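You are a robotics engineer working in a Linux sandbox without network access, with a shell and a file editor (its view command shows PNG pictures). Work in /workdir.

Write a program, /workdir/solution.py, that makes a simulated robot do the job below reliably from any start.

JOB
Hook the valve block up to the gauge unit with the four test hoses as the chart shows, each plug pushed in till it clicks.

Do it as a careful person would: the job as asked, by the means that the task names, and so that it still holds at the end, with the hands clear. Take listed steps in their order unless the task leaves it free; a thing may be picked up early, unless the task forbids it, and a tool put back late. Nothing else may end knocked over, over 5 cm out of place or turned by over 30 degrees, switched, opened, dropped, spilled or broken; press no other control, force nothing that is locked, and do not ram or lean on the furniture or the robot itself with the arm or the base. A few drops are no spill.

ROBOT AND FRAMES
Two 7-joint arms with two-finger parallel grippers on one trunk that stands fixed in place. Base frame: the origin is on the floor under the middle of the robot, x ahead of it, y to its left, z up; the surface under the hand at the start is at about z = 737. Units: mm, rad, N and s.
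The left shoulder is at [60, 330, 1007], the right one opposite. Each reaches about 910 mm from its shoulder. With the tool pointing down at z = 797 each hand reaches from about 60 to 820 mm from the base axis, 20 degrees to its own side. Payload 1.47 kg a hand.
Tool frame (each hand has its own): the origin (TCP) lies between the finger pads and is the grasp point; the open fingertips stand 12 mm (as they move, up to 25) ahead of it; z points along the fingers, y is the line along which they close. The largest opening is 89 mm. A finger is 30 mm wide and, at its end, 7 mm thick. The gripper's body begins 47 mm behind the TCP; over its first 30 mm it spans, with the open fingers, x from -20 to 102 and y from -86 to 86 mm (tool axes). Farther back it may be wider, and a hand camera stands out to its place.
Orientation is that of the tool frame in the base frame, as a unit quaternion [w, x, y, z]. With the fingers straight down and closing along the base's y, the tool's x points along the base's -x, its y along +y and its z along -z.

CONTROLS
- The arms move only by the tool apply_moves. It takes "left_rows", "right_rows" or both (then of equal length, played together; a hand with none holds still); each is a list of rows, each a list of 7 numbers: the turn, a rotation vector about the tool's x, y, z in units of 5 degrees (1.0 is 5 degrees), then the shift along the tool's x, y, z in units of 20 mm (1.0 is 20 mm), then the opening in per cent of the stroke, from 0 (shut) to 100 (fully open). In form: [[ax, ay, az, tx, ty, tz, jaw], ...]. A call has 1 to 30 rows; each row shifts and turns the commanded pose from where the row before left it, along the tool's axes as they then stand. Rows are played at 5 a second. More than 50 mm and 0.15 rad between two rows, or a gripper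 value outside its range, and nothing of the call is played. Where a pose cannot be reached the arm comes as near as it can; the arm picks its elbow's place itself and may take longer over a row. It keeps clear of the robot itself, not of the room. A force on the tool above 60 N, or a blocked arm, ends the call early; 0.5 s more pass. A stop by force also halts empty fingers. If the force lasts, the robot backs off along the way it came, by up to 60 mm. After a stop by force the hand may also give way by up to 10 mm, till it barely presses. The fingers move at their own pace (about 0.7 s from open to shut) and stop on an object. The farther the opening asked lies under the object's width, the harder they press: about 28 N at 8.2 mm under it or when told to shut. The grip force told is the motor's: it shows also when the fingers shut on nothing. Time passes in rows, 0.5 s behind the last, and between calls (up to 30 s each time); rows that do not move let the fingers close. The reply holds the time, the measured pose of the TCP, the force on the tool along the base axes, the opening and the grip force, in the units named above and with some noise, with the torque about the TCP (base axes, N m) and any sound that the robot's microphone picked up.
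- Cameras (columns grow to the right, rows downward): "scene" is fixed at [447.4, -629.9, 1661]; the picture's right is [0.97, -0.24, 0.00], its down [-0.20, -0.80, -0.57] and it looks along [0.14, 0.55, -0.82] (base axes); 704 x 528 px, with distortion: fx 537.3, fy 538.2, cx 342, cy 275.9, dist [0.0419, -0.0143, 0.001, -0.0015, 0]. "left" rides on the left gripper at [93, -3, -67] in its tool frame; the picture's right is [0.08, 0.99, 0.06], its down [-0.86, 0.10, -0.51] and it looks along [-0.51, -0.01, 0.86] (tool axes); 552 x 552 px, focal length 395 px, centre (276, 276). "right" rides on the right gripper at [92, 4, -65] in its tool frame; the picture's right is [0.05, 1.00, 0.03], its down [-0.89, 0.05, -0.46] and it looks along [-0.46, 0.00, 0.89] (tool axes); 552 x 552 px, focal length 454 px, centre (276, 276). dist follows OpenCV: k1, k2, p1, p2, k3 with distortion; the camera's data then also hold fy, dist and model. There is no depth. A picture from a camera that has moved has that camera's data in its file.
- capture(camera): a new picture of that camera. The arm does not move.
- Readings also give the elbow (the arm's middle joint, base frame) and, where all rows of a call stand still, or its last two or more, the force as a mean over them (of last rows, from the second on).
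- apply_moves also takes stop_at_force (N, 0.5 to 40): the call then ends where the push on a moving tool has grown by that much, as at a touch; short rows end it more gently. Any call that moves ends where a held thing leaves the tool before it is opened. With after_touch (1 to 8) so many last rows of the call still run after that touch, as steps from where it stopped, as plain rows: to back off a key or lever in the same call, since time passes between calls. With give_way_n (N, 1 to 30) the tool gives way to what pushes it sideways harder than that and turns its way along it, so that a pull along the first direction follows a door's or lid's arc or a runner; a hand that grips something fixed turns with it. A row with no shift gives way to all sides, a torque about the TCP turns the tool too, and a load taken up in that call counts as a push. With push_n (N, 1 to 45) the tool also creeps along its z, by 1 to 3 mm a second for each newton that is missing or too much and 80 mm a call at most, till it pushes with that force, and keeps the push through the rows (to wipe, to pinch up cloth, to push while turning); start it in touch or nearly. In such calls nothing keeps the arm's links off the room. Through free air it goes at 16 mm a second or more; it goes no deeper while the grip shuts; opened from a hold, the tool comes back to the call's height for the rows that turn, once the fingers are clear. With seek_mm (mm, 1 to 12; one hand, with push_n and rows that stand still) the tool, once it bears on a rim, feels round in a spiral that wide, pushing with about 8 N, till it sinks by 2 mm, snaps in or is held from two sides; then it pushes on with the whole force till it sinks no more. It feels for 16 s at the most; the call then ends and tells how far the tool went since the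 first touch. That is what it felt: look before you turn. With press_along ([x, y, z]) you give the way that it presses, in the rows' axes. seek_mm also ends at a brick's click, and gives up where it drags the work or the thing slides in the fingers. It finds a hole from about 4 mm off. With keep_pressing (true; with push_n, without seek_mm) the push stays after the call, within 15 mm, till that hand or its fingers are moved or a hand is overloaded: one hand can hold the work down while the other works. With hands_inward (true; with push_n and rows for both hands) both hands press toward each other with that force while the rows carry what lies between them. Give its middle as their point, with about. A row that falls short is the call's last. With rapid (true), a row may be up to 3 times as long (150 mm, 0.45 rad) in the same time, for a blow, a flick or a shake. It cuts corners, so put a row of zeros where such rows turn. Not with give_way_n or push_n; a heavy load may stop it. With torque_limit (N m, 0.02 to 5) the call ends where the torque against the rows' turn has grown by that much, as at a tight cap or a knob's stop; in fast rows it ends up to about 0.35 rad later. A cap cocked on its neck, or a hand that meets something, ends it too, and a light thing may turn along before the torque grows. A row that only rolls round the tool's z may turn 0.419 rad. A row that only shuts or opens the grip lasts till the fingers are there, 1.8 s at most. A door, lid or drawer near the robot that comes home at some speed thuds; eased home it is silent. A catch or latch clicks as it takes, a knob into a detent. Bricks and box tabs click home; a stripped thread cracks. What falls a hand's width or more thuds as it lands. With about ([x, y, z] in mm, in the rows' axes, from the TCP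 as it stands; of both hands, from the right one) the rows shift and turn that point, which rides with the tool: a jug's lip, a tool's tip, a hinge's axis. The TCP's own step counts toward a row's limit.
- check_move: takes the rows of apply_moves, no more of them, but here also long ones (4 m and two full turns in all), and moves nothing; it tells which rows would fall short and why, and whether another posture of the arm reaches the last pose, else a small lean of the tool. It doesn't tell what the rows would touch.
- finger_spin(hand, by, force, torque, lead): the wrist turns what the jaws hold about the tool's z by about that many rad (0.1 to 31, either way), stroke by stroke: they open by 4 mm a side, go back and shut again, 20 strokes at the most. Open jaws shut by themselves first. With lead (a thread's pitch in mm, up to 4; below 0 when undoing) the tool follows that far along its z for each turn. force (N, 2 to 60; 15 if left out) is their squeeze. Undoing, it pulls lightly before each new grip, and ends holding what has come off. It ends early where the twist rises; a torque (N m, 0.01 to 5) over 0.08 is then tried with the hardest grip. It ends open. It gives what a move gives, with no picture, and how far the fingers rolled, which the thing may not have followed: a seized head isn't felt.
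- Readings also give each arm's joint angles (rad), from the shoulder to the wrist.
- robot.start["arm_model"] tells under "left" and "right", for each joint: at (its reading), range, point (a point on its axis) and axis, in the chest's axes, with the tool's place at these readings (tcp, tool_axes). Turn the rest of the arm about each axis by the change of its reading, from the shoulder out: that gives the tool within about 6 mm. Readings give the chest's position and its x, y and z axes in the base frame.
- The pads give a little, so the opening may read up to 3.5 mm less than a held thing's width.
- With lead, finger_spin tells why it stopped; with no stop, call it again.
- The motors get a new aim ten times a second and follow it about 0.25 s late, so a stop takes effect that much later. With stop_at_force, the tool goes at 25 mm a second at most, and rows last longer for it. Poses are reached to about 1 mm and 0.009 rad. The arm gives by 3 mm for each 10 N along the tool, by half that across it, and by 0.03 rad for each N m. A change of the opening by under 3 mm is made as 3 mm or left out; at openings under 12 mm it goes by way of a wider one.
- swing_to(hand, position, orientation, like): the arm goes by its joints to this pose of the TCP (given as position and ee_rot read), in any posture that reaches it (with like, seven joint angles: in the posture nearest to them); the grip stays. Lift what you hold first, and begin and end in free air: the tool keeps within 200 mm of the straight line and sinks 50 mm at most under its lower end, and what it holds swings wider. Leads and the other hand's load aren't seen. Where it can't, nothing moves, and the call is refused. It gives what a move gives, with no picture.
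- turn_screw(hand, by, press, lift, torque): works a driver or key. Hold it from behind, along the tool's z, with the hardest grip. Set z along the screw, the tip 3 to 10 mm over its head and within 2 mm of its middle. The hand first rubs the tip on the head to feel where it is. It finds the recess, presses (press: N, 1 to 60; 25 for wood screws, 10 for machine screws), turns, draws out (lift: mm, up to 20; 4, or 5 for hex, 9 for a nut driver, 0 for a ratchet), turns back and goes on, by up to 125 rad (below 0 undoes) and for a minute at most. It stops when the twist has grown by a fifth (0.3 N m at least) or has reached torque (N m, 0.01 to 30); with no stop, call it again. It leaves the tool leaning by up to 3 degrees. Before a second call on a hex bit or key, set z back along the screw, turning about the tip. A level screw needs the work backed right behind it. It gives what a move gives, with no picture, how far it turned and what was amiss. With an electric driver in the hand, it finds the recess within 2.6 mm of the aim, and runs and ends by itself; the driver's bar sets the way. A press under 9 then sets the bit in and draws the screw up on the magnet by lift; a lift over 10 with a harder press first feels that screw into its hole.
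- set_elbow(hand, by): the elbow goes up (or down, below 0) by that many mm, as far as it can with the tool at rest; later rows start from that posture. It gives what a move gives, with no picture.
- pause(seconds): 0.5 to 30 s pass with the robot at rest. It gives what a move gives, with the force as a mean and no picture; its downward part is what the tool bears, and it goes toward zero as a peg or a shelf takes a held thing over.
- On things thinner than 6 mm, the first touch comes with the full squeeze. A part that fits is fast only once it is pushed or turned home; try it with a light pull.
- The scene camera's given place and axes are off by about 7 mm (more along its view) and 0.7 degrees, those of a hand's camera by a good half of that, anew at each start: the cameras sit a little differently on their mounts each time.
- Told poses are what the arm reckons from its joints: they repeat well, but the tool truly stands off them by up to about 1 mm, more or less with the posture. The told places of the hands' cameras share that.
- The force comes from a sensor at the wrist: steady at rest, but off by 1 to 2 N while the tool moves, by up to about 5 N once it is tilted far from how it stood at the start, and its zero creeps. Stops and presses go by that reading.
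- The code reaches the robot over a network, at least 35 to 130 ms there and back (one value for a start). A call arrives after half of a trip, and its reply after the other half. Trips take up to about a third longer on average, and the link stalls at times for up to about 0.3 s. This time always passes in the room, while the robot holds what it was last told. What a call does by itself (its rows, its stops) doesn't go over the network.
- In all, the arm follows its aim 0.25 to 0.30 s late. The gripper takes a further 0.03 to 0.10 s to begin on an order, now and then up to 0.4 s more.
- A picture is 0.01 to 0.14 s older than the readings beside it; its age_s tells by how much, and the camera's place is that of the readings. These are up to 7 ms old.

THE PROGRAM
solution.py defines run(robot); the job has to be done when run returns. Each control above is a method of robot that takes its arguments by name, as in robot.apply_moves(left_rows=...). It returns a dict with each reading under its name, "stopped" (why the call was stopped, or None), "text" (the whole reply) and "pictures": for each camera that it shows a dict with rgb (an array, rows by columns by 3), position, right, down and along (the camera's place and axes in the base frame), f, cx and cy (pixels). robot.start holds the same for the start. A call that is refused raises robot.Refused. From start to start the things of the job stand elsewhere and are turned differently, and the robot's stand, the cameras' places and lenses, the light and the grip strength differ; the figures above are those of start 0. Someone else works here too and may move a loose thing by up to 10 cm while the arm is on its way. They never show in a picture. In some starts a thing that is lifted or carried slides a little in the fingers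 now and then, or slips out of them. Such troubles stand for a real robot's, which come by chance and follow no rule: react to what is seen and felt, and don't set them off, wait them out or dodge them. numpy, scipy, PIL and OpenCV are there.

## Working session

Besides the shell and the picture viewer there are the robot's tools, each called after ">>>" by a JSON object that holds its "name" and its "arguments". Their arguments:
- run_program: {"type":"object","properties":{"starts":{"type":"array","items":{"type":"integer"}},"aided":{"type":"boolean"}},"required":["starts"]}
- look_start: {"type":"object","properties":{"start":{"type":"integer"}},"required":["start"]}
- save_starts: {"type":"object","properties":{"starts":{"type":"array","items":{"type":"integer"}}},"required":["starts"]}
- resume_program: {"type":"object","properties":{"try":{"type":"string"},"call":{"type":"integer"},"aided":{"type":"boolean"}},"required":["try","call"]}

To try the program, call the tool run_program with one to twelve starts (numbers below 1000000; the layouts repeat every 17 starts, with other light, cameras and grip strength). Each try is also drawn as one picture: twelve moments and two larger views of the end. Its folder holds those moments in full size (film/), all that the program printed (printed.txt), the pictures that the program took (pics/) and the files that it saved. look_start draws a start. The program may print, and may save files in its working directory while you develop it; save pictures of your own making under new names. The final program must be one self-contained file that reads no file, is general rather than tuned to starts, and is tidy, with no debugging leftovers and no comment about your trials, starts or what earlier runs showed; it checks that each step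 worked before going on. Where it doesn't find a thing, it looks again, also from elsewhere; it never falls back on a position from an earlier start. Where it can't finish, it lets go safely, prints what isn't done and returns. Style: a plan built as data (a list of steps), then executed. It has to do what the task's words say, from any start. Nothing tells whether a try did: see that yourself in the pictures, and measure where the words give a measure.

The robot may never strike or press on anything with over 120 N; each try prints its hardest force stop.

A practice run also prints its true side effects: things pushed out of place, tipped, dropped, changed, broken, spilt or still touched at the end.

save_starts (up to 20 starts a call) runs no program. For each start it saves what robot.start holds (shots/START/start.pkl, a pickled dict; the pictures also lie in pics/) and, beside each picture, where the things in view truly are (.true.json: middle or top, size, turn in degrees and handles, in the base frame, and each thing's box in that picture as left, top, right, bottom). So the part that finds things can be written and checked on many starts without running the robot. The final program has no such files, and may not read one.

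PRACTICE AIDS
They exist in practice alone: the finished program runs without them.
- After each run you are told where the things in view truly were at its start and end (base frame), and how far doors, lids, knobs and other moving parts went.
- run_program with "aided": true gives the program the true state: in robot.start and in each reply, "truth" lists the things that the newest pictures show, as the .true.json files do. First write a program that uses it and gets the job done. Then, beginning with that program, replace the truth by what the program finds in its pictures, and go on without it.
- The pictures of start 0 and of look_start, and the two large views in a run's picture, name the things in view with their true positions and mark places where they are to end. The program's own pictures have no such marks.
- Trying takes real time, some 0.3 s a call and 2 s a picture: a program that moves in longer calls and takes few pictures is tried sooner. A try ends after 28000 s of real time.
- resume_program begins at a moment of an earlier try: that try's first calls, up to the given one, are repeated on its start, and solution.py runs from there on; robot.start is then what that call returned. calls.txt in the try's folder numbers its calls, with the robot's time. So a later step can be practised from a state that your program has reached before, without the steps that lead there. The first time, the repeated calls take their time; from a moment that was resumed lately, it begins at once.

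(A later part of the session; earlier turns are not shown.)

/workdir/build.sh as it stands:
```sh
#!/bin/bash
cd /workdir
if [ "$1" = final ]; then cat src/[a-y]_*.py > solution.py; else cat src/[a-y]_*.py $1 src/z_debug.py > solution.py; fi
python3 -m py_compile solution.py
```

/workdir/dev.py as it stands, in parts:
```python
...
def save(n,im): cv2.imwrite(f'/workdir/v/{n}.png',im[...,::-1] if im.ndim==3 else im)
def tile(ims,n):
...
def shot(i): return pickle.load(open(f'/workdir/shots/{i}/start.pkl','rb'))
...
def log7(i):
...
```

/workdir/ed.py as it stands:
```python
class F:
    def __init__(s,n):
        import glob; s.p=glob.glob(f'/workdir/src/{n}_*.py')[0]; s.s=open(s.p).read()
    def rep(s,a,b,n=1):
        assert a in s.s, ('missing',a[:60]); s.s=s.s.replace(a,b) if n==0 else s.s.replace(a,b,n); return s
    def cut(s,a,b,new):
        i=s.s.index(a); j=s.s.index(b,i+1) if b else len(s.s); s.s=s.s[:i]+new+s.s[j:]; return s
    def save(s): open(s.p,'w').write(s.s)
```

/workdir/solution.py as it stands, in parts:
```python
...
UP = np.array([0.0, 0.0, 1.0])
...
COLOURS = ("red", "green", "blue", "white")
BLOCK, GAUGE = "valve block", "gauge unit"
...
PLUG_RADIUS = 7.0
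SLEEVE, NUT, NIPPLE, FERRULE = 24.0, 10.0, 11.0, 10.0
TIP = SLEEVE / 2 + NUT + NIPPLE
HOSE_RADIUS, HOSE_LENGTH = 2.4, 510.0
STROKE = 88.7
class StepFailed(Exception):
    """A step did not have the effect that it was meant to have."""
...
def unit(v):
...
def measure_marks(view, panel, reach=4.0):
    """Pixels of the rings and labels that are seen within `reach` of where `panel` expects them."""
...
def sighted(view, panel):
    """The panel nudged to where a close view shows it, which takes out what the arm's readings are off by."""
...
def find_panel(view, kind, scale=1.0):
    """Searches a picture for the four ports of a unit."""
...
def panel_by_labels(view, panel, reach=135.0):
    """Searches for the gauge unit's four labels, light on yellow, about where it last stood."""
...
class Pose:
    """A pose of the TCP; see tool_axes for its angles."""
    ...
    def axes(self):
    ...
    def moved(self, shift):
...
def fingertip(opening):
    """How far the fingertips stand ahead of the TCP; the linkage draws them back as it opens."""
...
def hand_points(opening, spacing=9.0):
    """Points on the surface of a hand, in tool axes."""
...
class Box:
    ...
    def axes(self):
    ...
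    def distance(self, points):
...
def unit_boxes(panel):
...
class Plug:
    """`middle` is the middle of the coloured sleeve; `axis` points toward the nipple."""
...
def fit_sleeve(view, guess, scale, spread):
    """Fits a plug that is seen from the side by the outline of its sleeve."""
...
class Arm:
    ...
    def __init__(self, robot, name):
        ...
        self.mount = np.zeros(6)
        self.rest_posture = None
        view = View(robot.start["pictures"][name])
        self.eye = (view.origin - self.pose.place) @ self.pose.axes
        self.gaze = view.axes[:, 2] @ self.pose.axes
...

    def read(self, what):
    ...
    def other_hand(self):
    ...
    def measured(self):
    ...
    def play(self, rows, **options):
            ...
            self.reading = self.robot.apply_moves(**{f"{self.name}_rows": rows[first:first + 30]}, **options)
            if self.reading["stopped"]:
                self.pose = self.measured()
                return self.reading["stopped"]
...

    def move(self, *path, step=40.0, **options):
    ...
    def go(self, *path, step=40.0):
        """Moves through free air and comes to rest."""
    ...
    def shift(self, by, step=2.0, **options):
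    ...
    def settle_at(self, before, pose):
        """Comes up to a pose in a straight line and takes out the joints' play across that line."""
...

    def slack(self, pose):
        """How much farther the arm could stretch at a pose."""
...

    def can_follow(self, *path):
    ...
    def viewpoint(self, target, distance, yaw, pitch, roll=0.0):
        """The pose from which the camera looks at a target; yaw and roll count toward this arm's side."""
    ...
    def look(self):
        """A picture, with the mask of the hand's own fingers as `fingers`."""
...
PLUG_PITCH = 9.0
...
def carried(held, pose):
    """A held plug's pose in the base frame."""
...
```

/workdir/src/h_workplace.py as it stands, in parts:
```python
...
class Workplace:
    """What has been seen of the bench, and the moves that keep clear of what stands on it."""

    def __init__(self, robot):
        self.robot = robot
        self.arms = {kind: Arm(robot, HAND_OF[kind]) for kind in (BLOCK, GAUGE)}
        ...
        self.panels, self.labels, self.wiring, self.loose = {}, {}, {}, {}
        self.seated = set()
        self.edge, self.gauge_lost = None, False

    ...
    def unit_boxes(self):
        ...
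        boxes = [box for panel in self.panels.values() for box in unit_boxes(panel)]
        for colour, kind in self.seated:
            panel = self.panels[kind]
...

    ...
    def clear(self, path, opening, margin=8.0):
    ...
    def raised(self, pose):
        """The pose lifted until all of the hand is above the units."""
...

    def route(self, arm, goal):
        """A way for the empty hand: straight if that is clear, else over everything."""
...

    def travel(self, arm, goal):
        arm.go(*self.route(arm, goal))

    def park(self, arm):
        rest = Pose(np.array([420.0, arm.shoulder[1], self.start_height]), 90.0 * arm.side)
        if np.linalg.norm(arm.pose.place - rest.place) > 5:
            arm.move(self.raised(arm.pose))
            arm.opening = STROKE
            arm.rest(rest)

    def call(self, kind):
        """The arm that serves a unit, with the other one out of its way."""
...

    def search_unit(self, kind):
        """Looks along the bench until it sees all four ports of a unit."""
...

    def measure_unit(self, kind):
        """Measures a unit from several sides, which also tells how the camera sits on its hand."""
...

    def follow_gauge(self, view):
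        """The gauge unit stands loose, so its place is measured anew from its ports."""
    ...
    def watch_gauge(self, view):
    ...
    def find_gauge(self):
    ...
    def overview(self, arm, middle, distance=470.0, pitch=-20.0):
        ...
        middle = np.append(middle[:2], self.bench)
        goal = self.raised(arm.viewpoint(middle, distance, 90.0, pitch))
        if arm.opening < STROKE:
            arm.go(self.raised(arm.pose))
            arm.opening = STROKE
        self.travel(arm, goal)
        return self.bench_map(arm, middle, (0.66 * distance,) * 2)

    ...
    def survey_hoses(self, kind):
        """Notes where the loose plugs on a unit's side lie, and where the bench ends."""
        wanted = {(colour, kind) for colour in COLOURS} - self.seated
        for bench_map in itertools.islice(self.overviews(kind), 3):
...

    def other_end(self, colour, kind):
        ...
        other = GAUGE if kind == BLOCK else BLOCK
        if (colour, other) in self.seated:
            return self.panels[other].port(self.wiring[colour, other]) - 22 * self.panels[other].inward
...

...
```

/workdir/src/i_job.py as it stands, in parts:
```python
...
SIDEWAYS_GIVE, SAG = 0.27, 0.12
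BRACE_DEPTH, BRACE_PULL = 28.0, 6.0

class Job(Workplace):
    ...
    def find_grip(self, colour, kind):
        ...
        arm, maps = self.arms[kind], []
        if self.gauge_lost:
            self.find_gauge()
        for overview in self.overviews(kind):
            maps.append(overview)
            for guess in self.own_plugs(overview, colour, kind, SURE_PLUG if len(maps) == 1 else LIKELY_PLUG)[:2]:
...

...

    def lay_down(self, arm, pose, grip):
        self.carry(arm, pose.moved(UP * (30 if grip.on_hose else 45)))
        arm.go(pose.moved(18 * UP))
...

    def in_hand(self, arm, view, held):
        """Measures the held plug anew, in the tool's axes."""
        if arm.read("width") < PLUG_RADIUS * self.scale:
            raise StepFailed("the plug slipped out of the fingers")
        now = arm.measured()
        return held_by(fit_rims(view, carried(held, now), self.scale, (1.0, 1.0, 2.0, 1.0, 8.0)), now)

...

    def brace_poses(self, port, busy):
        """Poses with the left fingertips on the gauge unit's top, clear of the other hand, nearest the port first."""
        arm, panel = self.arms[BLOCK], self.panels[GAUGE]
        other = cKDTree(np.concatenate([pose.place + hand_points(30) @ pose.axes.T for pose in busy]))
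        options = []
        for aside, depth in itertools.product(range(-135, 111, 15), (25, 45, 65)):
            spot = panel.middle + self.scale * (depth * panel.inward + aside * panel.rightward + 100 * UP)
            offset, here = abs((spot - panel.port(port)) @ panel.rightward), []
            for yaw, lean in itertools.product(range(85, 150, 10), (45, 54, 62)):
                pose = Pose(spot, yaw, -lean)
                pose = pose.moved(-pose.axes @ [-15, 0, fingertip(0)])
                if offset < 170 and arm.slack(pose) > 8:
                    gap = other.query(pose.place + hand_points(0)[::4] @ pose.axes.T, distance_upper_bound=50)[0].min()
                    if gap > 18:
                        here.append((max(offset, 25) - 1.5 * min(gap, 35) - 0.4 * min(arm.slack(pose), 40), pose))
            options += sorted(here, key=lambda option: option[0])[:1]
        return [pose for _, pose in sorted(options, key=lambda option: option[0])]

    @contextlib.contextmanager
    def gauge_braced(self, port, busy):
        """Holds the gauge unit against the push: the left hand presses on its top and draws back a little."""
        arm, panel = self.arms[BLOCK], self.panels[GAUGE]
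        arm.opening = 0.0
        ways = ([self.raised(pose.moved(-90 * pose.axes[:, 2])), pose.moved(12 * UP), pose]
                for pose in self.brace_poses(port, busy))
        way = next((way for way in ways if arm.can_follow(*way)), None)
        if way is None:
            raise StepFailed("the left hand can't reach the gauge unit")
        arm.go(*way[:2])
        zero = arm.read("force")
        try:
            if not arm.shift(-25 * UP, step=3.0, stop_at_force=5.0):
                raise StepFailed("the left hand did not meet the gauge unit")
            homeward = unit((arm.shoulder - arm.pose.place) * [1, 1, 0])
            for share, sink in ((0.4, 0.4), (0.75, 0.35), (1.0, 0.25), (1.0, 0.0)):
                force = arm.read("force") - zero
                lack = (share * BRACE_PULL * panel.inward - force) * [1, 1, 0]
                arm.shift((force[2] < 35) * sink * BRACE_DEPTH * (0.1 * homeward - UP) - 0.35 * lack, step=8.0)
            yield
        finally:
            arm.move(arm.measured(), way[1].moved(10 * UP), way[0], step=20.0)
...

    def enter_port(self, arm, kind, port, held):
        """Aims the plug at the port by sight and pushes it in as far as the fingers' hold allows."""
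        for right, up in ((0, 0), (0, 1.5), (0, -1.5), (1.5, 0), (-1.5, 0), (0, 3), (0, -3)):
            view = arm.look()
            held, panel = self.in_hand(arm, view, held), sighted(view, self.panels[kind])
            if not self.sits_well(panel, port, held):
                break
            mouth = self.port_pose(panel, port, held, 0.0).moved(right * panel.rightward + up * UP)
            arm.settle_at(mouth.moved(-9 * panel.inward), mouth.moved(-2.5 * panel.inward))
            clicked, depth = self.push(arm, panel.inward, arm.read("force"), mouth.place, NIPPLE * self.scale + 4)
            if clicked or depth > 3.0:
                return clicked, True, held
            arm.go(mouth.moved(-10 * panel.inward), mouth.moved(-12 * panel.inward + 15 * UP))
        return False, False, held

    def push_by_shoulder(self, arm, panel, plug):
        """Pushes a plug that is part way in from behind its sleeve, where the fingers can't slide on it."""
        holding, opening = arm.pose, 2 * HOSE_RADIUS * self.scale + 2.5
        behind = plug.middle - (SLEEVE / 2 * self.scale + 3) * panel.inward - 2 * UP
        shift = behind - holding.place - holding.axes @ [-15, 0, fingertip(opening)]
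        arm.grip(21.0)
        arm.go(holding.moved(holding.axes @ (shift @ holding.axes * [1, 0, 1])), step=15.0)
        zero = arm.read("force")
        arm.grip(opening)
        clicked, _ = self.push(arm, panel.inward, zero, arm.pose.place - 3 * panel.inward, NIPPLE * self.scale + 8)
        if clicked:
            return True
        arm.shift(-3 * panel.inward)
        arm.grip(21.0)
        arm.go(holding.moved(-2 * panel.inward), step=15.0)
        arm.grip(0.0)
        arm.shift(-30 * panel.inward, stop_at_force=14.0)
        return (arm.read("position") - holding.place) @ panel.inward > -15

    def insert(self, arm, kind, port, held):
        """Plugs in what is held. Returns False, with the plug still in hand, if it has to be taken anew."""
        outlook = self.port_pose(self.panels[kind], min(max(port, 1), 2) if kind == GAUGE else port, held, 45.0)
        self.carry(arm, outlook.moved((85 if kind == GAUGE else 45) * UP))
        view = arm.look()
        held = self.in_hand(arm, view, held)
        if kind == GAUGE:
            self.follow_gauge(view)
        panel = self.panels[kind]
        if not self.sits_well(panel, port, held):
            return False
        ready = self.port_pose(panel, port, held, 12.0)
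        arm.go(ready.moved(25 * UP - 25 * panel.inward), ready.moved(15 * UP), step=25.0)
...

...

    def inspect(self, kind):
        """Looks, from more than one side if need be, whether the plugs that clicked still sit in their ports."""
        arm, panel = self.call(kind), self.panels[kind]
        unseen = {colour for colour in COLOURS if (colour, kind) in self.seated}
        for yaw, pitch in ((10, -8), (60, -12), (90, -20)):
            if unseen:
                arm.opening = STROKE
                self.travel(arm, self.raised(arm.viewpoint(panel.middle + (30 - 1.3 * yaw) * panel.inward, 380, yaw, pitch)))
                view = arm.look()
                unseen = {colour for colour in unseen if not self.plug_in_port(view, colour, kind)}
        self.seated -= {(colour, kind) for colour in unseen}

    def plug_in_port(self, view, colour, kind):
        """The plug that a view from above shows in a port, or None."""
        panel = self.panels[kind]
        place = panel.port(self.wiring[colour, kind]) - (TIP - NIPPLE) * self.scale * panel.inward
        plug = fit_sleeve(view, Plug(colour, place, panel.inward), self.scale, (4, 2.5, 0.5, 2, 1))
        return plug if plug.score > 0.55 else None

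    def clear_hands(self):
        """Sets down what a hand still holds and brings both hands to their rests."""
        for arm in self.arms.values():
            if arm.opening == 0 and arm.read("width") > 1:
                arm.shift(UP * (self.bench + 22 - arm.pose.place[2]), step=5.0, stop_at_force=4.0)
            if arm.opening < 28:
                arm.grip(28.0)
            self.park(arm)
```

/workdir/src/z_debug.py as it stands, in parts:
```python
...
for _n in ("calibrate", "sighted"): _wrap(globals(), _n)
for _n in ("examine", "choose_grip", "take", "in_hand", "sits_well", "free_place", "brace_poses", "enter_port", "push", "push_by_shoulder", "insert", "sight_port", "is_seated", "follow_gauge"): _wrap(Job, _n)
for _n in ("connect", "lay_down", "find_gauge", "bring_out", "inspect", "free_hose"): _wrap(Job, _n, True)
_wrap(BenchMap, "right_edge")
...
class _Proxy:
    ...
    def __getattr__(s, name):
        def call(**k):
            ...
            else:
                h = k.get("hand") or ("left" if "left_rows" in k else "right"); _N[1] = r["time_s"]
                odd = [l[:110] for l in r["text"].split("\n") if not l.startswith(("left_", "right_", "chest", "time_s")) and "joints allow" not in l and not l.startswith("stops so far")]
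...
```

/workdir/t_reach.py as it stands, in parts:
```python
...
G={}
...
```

View /workdir/v/a.png

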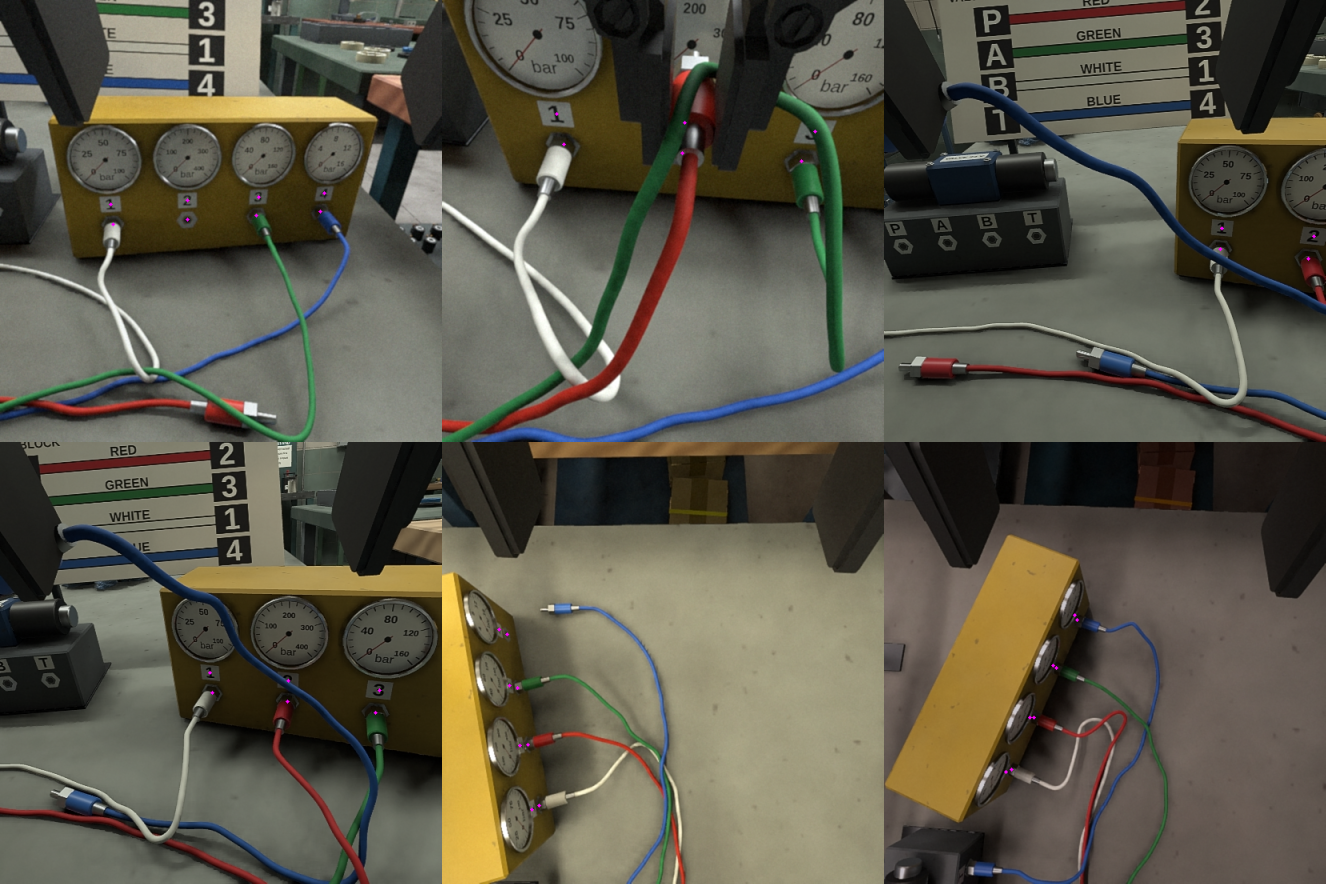

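```bash
cd /workdir && python3 -c "
from dev import *
ims=[]
for i,k in ((14,4),(14,1),(16,3)):
    P,T=log7(i); ims.append(cv2.resize(P[k]['rgb'][::-1,::-1],None,fx=.85,fy=.85,interpolation=cv2.INTER_AREA))
ims.append(cv2.resize(log7(16)[0][5]['rgb'],None,fx=.85,fy=.85,interpolation=cv2.INTER_AREA))
for i in (14,16): print([(t['name'][:12],t['centre'],t.get('tilt')) for t in log7(i)[1] if 'white' in t['name'] or 'unit' in t['name']])
save('b',tile(ims,2))"
```

```text
[('white gauge ', [688.0, -122.0, 735.0], None), ('white hose p', [644.0, 153.0, 740.0], 90), ('white hose p', [724.0, -397.0, 743.0], 99), ('gauge unit', [744.0, -186.0, 810.0], 1)]
[('white gauge ', [433.0, 17.0, 744.0], None), ('white hose p', [172.0, 57.0, 741.0], 100), ('white hose p', [678.0, -97.0, 748.0], 89), ('gauge unit', [775.0, -171.0, 814.0], 0)]
```

View /workdir/v/b.png

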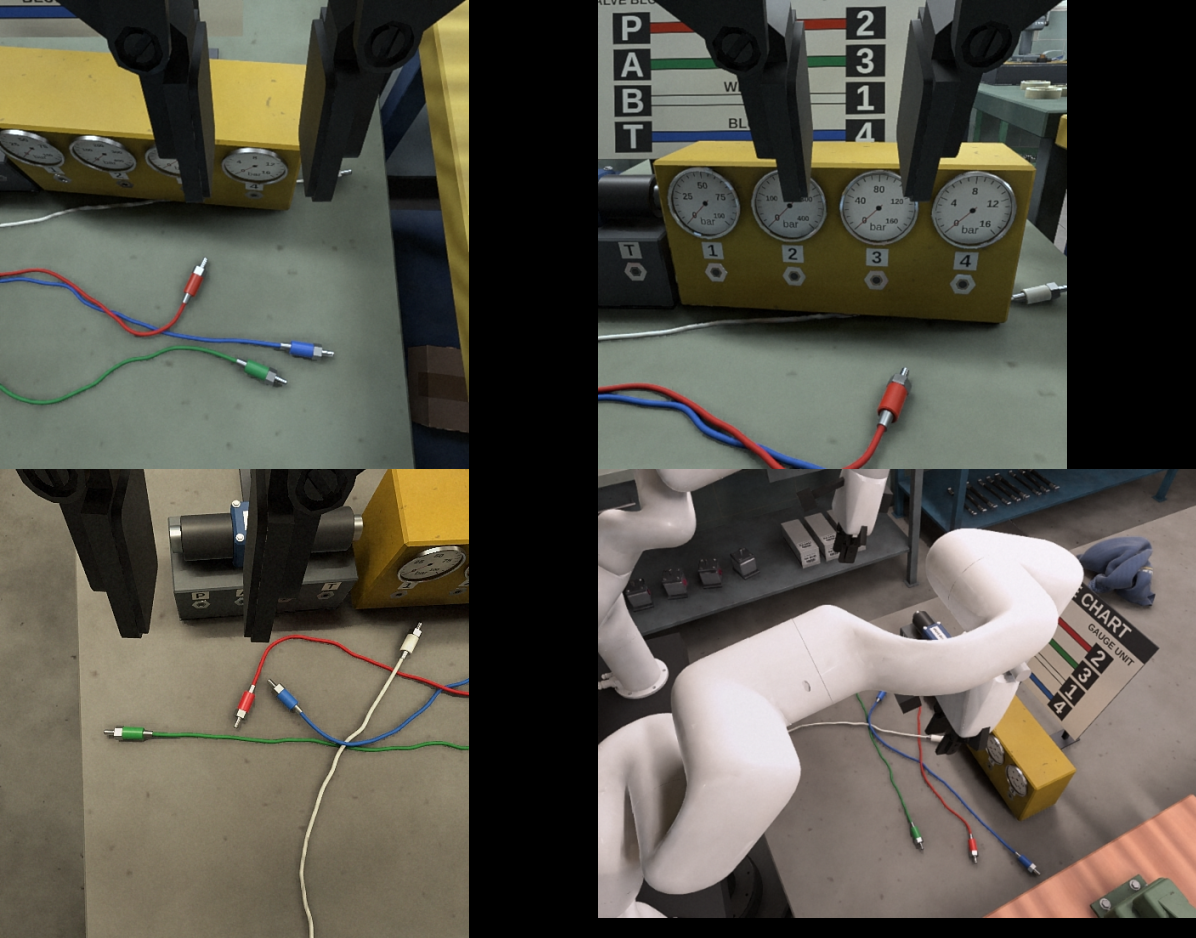

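```bash
cd /workdir && cat > e2.py <<'E'
from ed import F
f=F('f')
f.rep('''        self.rest_posture = None
''','''        self.rest_posture = None
        self.clicked = False
''')
f.rep('''            if self.reading["stopped"]:
''','''            self.clicked |= any(sound in str(self.reading.get("heard")) for sound in ("snap", "click"))
            if self.reading["stopped"]:
''')
f.rep('''    def slack(''','''    def set_elbow(self, height):
        self.reading = self.robot.set_elbow(hand=self.name, by=float(height - self.read("elbow")[2]))

    def slack(''')
f.save()

h=F('h')
h.rep('''        self.seated = set()
''','''        self.entered, self.seated = set(), set()
''')
h.rep('''    """What has been seen of the bench, and the moves that keep clear of what stands on it."""''',
'''    """What has been seen of the bench, and the moves that keep clear of what stands on it.

    A hose end is named (colour, unit). It is `entered` while it may be in its port, `seated` once it has clicked.
    """''')
h.rep("for colour, kind in self.seated:","for colour, kind in self.entered:")
h.rep("for colour in COLOURS} - self.seated","for colour in COLOURS}")
h.rep("(colour, other) in self.seated","(colour, other) in self.entered",0)
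h.cut("    def search_unit","    def measure_unit",'''    def front_views(self, kind):
        """Pictures toward a unit's face, or toward its side of the bench, from one place after another."""
        arm = self.call(kind)
        x, y = self.panels[kind].middle[:2] if kind in self.panels else (730.0, 150.0 * arm.side)
        for back, outward, pitch in ((270, 0, 30), (290, 120, 30), (290, -120, 30), (350, 0, 35), (230, 50, 25)):
            goal = Pose(np.array([x - back, y + outward * arm.side, arm.shoulder[2] - 45.0]), 4.0 * arm.side, pitch)
            self.travel(arm, goal)
            yield arm.look()

    def search_unit(self, kind):
        """Looks along the bench until it sees all four ports of a unit."""
        for view in self.front_views(kind):
            panel = panel_by_labels(view, self.panels[kind]) if self.gauge_lost else find_panel(view, kind, self.scale)
            if panel:
                return view, panel
        raise StepFailed(f"the {kind} was not found")

''')
h.cut("    def route","    def park",'''    def travel(self, arm, goal):
        """Moves the empty hand, wide open: straight if that is clear, else over everything."""
        if arm.opening < STROKE:
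            arm.go(self.raised(arm.pose))
            arm.opening = STROKE
        if self.panels and not self.clear([arm.pose, goal], arm.opening, 15.0):
            arm.go(self.raised(arm.pose), self.raised(goal), goal)
        else:
            arm.go(goal)

''')
h.rep('''        goal = self.raised(arm.viewpoint(middle, distance, 90.0, pitch))
        if arm.opening < STROKE:
            arm.go(self.raised(arm.pose))
            arm.opening = STROKE
        self.travel(arm, goal)
''','''        self.travel(arm, self.raised(arm.viewpoint(middle, distance, 90.0, pitch)))
''')
h.s=h.s.rstrip('\n')+'''

    def inspect(self, kind):
        """Returns the plugs that show in a unit's ports, by colour; an end whose port is empty counts as loose again."""
        arm, found = self.call(kind), {}
        unseen = {colour for colour in COLOURS if (colour, kind) in self.entered}
        for yaw, pitch in ((10, -8), (60, -12), (90, -20)):
            if not unseen:
                break
            if kind == GAUGE and self.gauge_lost:
                self.find_gauge()
            panel = self.panels[kind]
            self.travel(arm, self.raised(arm.viewpoint(panel.middle + (30 - 1.3 * yaw) * panel.inward, 380, yaw, pitch)))
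            view = arm.look()
            self.watch_gauge(view)
            for colour in sorted(unseen):
                place = panel.port(self.wiring[colour, kind]) - (TIP - NIPPLE) * self.scale * panel.inward
                plug = fit_sleeve(view, Plug(colour, place, panel.inward), self.scale, (4, 2.5, 0.5, 2, 1))
                if plug.score > 0.55:
                    found[colour] = plug
                    unseen.remove(colour)
        for view in itertools.islice(self.front_views(kind), 2 if unseen else 0):
            rings = measure_marks(view, self.panels[kind], 6.0)
            out = {(colour, kind) for colour in unseen if self.wiring[colour, kind] in rings}
            self.entered -= out
            self.seated -= out
        return found


'''
h.save()

i=F('i')
i.rep("BRACE_DEPTH, BRACE_PULL = 28.0, 6.0","BRACE_FORCE = 45.0")
i.cut("    def brace_poses","    def enter_port",'''    def brace_poses(self, port, busy):
        """Poses with the left fingertips on the gauge unit's top, clear of the other hand, nearest the port first."""
        arm, panel = self.arms[BLOCK], self.panels[GAUGE]
        other = cKDTree(np.concatenate([pose.place + hand_points(30) @ pose.axes.T for pose in busy]))
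        hand, case, options = hand_points(0)[::4], unit_boxes(panel)[0], []
        for aside, depth in itertools.product(range(-130, 111, 10), (20, 40, 60)):
            spot = panel.middle + self.scale * (depth * panel.inward + aside * panel.rightward + 100 * UP)
            offset, here = abs((spot - panel.port(port)) @ panel.rightward), []
            for yaw, lean in itertools.product(range(85, 150, 10), (50, 62, 70)):
                pose = Pose(spot, yaw, -lean)
                pose = pose.moved(-pose.axes @ [-15, 0, fingertip(0)])
                if offset < 170 and arm.slack(pose) > 8:
                    points = pose.place + hand @ pose.axes.T
                    gap = other.query(points, distance_upper_bound=50)[0].min()
                    if gap > 18 and case.distance(points[hand[:, 2] < -45]).min() > 10:
                        here.append((max(offset, 15) - min(gap, 30) - 0.3 * min(arm.slack(pose), 30), pose))
            options += sorted(here, key=lambda option: option[0])[:1]
        return [pose for _, pose in sorted(options, key=lambda option: option[0])]

    @contextlib.contextmanager
    def braced(self, kind, port, busy):
        """Holds the loose gauge unit against the push: the left hand presses on its top and draws back a little."""
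        if kind != GAUGE:
            yield
            return
        arm = self.arms[BLOCK]
        arm.opening = 0.0
        ways = ([self.raised(pose.moved(-90 * pose.axes[:, 2])), pose.moved(14 * UP), pose]
                for pose in self.brace_poses(port, busy))
        way = next((way for way in ways if arm.can_follow(*way)), None)
        if way is None:
            raise StepFailed("the left hand can't reach the gauge unit")
        back = unit(arm.shoulder - way[-1].place)
        down = unit((back[2] + 0.08) * back * [1, 1, 0] - UP)
        arm.go(*way[:2])
        # With its elbow out to the side the stretched arm is stiffer against the press.
        arm.set_elbow(max(arm.read("elbow")[2] - 60, arm.shoulder[2]))
        try:
            if not arm.shift(-28 * UP, step=3.0, stop_at_force=5.0):
                raise StepFailed("the left hand did not meet the gauge unit")
            arm.shift(19 * down, step=8.0)
            arm.move(arm.pose, push_n=BRACE_FORCE, press_along=(down @ arm.pose.axes).tolist(), keep_pressing=True)
            self.robot.pause(seconds=1.0)
            yield
        finally:
            arm.shift(-70 * down, step=18.0)
            arm.pose = arm.measured()
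            arm.move(way[0], way[0])
            arm.pose = arm.measured()
            self.park(arm)

    def push(self, arm, inward, zero, start, reach):
        """Pushes on in short steps and yields sideways, so that the plug doesn't jam; returns the depth.

        It ends at the click, `reach` mm past `start`, or where the force is too high for the depth.
        The depth counts from the other hand, which follows the unit that it holds.
        """
        start = start - arm.other_hand()
        for _ in range(30):
            force = arm.read("force") - zero
            push, depth = -float(force @ inward), float((arm.read("position") - arm.other_hand() - start) @ inward)
            if arm.clicked or depth > reach or push > (FIT_FORCE if depth < 3.0 else MOST_FORCE):
                break
            arm.shift(2.8 * (inward + SAG * (push > 1.5) * UP) + SIDEWAYS_GIVE * (force + push * inward), step=10.0)
        arm.move(arm.measured())
        return depth

''')
i.cut("    def enter_port","    def clear_hands",'''    def enter_port(self, arm, kind, port, held):
        """Aims the plug at the port by sight and pushes it in as far as the fingers' hold allows.

        Returns the plug as it then lies, or None where it did not find its way in.
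        """
        for right, up in ((0, 0), (0, 1.5), (0, -1.5), (1.5, 0), (-1.5, 0), (0, 3), (0, -3)):
            view = arm.look()
            held, panel = self.in_hand(arm, view, held), sighted(view, self.panels[kind])
            if not self.sits_well(panel, port, held):
                break
            mouth = self.port_pose(panel, port, held, 0.0).moved(right * panel.rightward + up * UP)
            arm.settle_at(mouth.moved(-9 * panel.inward), mouth.moved(-2.5 * panel.inward))
            arm.clicked = False
            if self.push(arm, panel.inward, arm.read("force"), mouth.place, NIPPLE * self.scale + 4) > 3.0 or arm.clicked:
                self.entered.add((held.colour, kind))
                return carried(held if arm.clicked else self.in_hand(arm, arm.look(), held), arm.measured())
            arm.go(mouth.moved(-10 * panel.inward), mouth.moved(-12 * panel.inward + 15 * UP))
        return None

    def shoulder_pose(self, panel, plug, pitch):
        """The pose with the fingertips on either side of the hose, just behind a plug's sleeve."""
        pose = Pose(plug.middle - (SLEEVE / 2 * self.scale + 3) * panel.inward - 2.5 * UP, panel.yaw, pitch)
        return pose.moved(-pose.axes @ [-15, 0, fingertip(7)])

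    def push_by_shoulder(self, arm, panel, behind):
        """Pushes a plug that is part way in from behind its sleeve, where the fingers can't slide on it.

        Where the gauge unit gives way to a slow push, a brisk one lets the unit's own weight hold against it.
        """
        arm.grip(21.0)
        arm.go(behind, step=12.0)
        zero, arm.clicked = arm.read("force"), False
        arm.grip(2 * HOSE_RADIUS * self.scale + 2.5)
        reach = NIPPLE * self.scale + 6
        if self.push(arm, panel.inward, zero, behind.place - 3 * panel.inward, reach) > reach and panel.kind == GAUGE:
            self.gauge_lost = True
            for stride in (24.0, 30.0):
                if not arm.clicked:
                    arm.shift(-11 * panel.inward, step=11.0)
                    arm.move(*(arm.pose.moved(length * (panel.inward + 0.04 * UP)) for length in (stride, 2 * stride, 20)), step=45.0)
                    arm.move(arm.measured())

    def leave_port(self, arm, key):
        if arm.clicked:
            self.seated.add(key)
        arm.grip(28.0)
        arm.go(arm.pose.moved(20 * UP - 15 * self.panels[key[1]].inward), step=15.0)

    def insert(self, arm, kind, port, held):
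        """Plugs in what is held. Returns False, with the plug still in hand, if it has to be taken anew."""
        outlook = self.port_pose(self.panels[kind], min(max(port, 1), 2) if kind == GAUGE else port, held, 45.0)
        self.carry(arm, outlook.moved((85 if kind == GAUGE else 45) * UP))
        view = arm.look()
        held = self.in_hand(arm, view, held)
        if kind == GAUGE:
            self.follow_gauge(view)
        panel = self.panels[kind]
        if (kind == GAUGE and self.gauge_lost) or not self.sits_well(panel, port, held):
            return False
        ready = self.port_pose(panel, port, held, 12.0)
        arm.go(ready.moved(25 * UP - 25 * panel.inward), ready.moved(15 * UP), step=25.0)
        with self.braced(kind, port, [arm.pose, ready.moved(28 * panel.inward)]):
            plug = self.enter_port(arm, kind, port, held)
            if plug is None:
                return False
            if not arm.clicked:
                self.push_by_shoulder(arm, panel, self.shoulder_pose(panel, plug, arm.pose.pitch))
            self.leave_port(arm, (held.colour, kind))
        arm.go(arm.pose.moved(50 * UP - 40 * panel.inward))
        return True

    def finish(self, arm, kind, port, plug):
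        """Pushes home a plug that was left part way in."""
        panel = self.panels[kind]
        behind = self.shoulder_pose(panel, plug, PLUG_PITCH)
        arm.opening = 21.0
        arm.go(self.raised(behind), behind.moved(25 * UP))
        with self.braced(kind, port, [arm.pose, behind.moved(35 * panel.inward)]):
            self.push_by_shoulder(arm, panel, behind)
            self.leave_port(arm, (plug.colour, kind))
        arm.go(arm.pose.moved(50 * UP - 40 * panel.inward))

    def connect(self, colour, kind, port):
        """Brings one end of a hose to its port, laying it down first where it can't be taken well."""
        arm, key = self.arms[kind], (colour, kind)
        for _ in range(4):
            plug = self.inspect(kind).get(colour) if key in self.entered else None
            if plug:
                self.finish(arm, kind, port, plug)
            else:
                plug, grip, overview = self.find_grip(colour, kind)
                held = self.take(arm, plug, grip)
                if not (grip.direct and self.insert(arm, kind, port, held)):
                    self.lay_down(arm, self.free_place(arm, key, plug, grip, overview), grip)
            if key in self.seated:
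                return
        raise StepFailed("the plug did not go in")

''')
i.rep('''    def lay_down(self, arm, pose, grip):
''','''    def check_hold(self, arm):
        if arm.read("width") < PLUG_RADIUS * self.scale:
            raise StepFailed("the plug slipped out of the fingers")

    def lay_down(self, arm, pose, grip):
        if not grip.on_hose:
            self.check_hold(arm)
''')
i.rep('''        if arm.read("width") < PLUG_RADIUS * self.scale:
            raise StepFailed("the plug slipped out of the fingers")
        now =''','''        self.check_hold(arm)
        now =''')
i.save()
h=F('h')
h.rep('''        if self.gauge_lost:
            raise StepFailed("the gauge unit's ports are not where they were")
        self.panels[GAUGE] = panel
''','''        if not self.gauge_lost:
            self.panels[GAUGE] = panel
''')
h.rep('''        self.follow_gauge(view)

    def read_chart''','''        self.follow_gauge(view)
        if self.gauge_lost:
            raise StepFailed("the gauge unit's ports were not found")

    def read_chart''')
h.save()
z=F('z')
z.rep('"bring_out", "inspect"','"finish", "push_by_shoulder", "inspect"').rep('"push", "push_by_shoulder", "insert"','"push", "insert"')
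z.rep('''h = k.get("hand") or ("left" if "left_rows" in k else "right")''','''h = k.get("hand") or ("right" if "right_rows" in k else "left")''')
z.save()
E
python3 e2.py; cat > x_gauge.py <<'E'

_CAP = 330
_plan = plan_connections
def plan_connections(job): return [s for s in _plan(job) if s.arguments[1] == GAUGE and s.arguments[2] in (0, 3)]
ROUNDS = 1
E
cat >> src/z_debug.py <<'E'
import builtins
def print(*a, **k):
    if k.get("file") or not (str(a[0]).startswith("Not done") and "_plan" in globals()): builtins.print(*a, **k)
E
./build.sh x_gauge.py; python3 -m pyflakes solution.py 2>/dev/null | head
cat > t_brace2.py <<'E'
from t_reach import *
exec(''.join(open(f'src/{n}.py').read() for n in ['h_workplace','i_job']))
held=Plug('red',np.array([-6.,0,22.]),np.array([-np.cos(.157),0,np.sin(.157)]))
for i,t in G.items():
    r=R(); r.start=shot(i); J=Job(r); panel=J.panels[GAUGE]=panel_of(t); out=[]; t0=time.time()
    for port in range(4):
        ready=J.port_pose(panel,port,held,12.); P=J.brace_poses(port,[ready.moved(15*UP),ready.moved(28*panel.inward)])
        if not P: out.append('NONE'); continue
        p=P[0]; tip=p.place+p.axes@[-15,0,fingertip(0)]-panel.middle
        out.append(f"a{tip@panel.rightward/panel.scale:.0f} d{tip@panel.inward/panel.scale:.0f} {p.yaw},{p.pitch} n{len(P)}")
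    print(i,' | '.join(out),round((time.time()-t0)/4,1))
E
python3 t_brace2.py
```

```text
1 a-120 d60 95,-70 n3 | a-60 d40 95,-70 n21 | a-10 d20 115,-70 n33 | a40 d20 115,-70 n23 0.3
2 a-120 d60 95,-70 n5 | a-50 d60 95,-70 n22 | a10 d60 105,-62 n40 | a50 d40 125,-62 n41 0.5
3 a-120 d60 95,-62 n7 | a-50 d60 105,-70 n25 | a-0 d60 115,-62 n38 | a60 d20 125,-70 n31 0.4
5 a-120 d60 95,-70 n5 | a-50 d60 95,-70 n22 | a-0 d60 105,-62 n41 | a60 d40 115,-62 n35 0.5
6 a-130 d60 95,-70 n2 | a-50 d60 95,-70 n20 | a-10 d60 105,-62 n38 | a60 d40 105,-62 n41 0.7
7 a-120 d60 95,-62 n9 | a-50 d60 95,-70 n27 | a20 d60 105,-62 n42 | a60 d40 115,-62 n38 0.5
8 a-130 d60 95,-70 n2 | a-70 d60 105,-70 n20 | a-10 d40 105,-62 n39 | a60 d20 115,-70 n33 0.4
9 a-120 d60 95,-70 n3 | a-60 d60 105,-70 n22 | a-10 d20 115,-70 n35 | a50 d20 115,-70 n28 0.3
10 a-130 d60 95,-70 n1 | a-70 d40 95,-70 n19 | a-10 d20 105,-70 n35 | a60 d20 105,-70 n33 0.5
11 a60 d20 145,-50 n2 | a-70 d60 95,-70 n19 | a-10 d60 95,-62 n39 | a60 d40 95,-62 n38 0.7
13 a-130 d60 95,-70 n1 | a-60 d60 95,-70 n20 | a-10 d60 105,-62 n37 | a50 d40 115,-62 n38 0.5
14 a-120 d60 95,-70 n3 | a-60 d40 95,-70 n21 | a-10 d40 105,-62 n36 | a60 d20 115,-70 n31 0.5
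15 NONE | a-80 d40 105,-70 n18 | a-10 d20 105,-70 n33 | a50 d20 115,-70 n23 0.3
16 a-120 d60 95,-70 n3 | a-50 d60 105,-70 n23 | a-10 d40 115,-62 n37 | a60 d20 125,-70 n32 0.4
```

```bash
cd /workdir && wc -l src/*.py && cat build.sh
```

```text
  135 src/a_geometry.py
  187 src/b_ports.py
   85 src/c_chart.py
  123 src/d_shapes.py
  217 src/e_plugs.py
  122 src/f_arm.py
  100 src/g_grips.py
  232 src/h_workplace.py
  323 src/i_job.py
   60 src/j_plan.py
   77 src/z_debug.py
 1661 total
#!/bin/bash
cd /workdir
if [ "$1" = final ]; then cat src/[a-y]_*.py > solution.py; else cat src/[a-y]_*.py $1 src/z_debug.py > solution.py; fi
python3 -m py_compile solution.py
```

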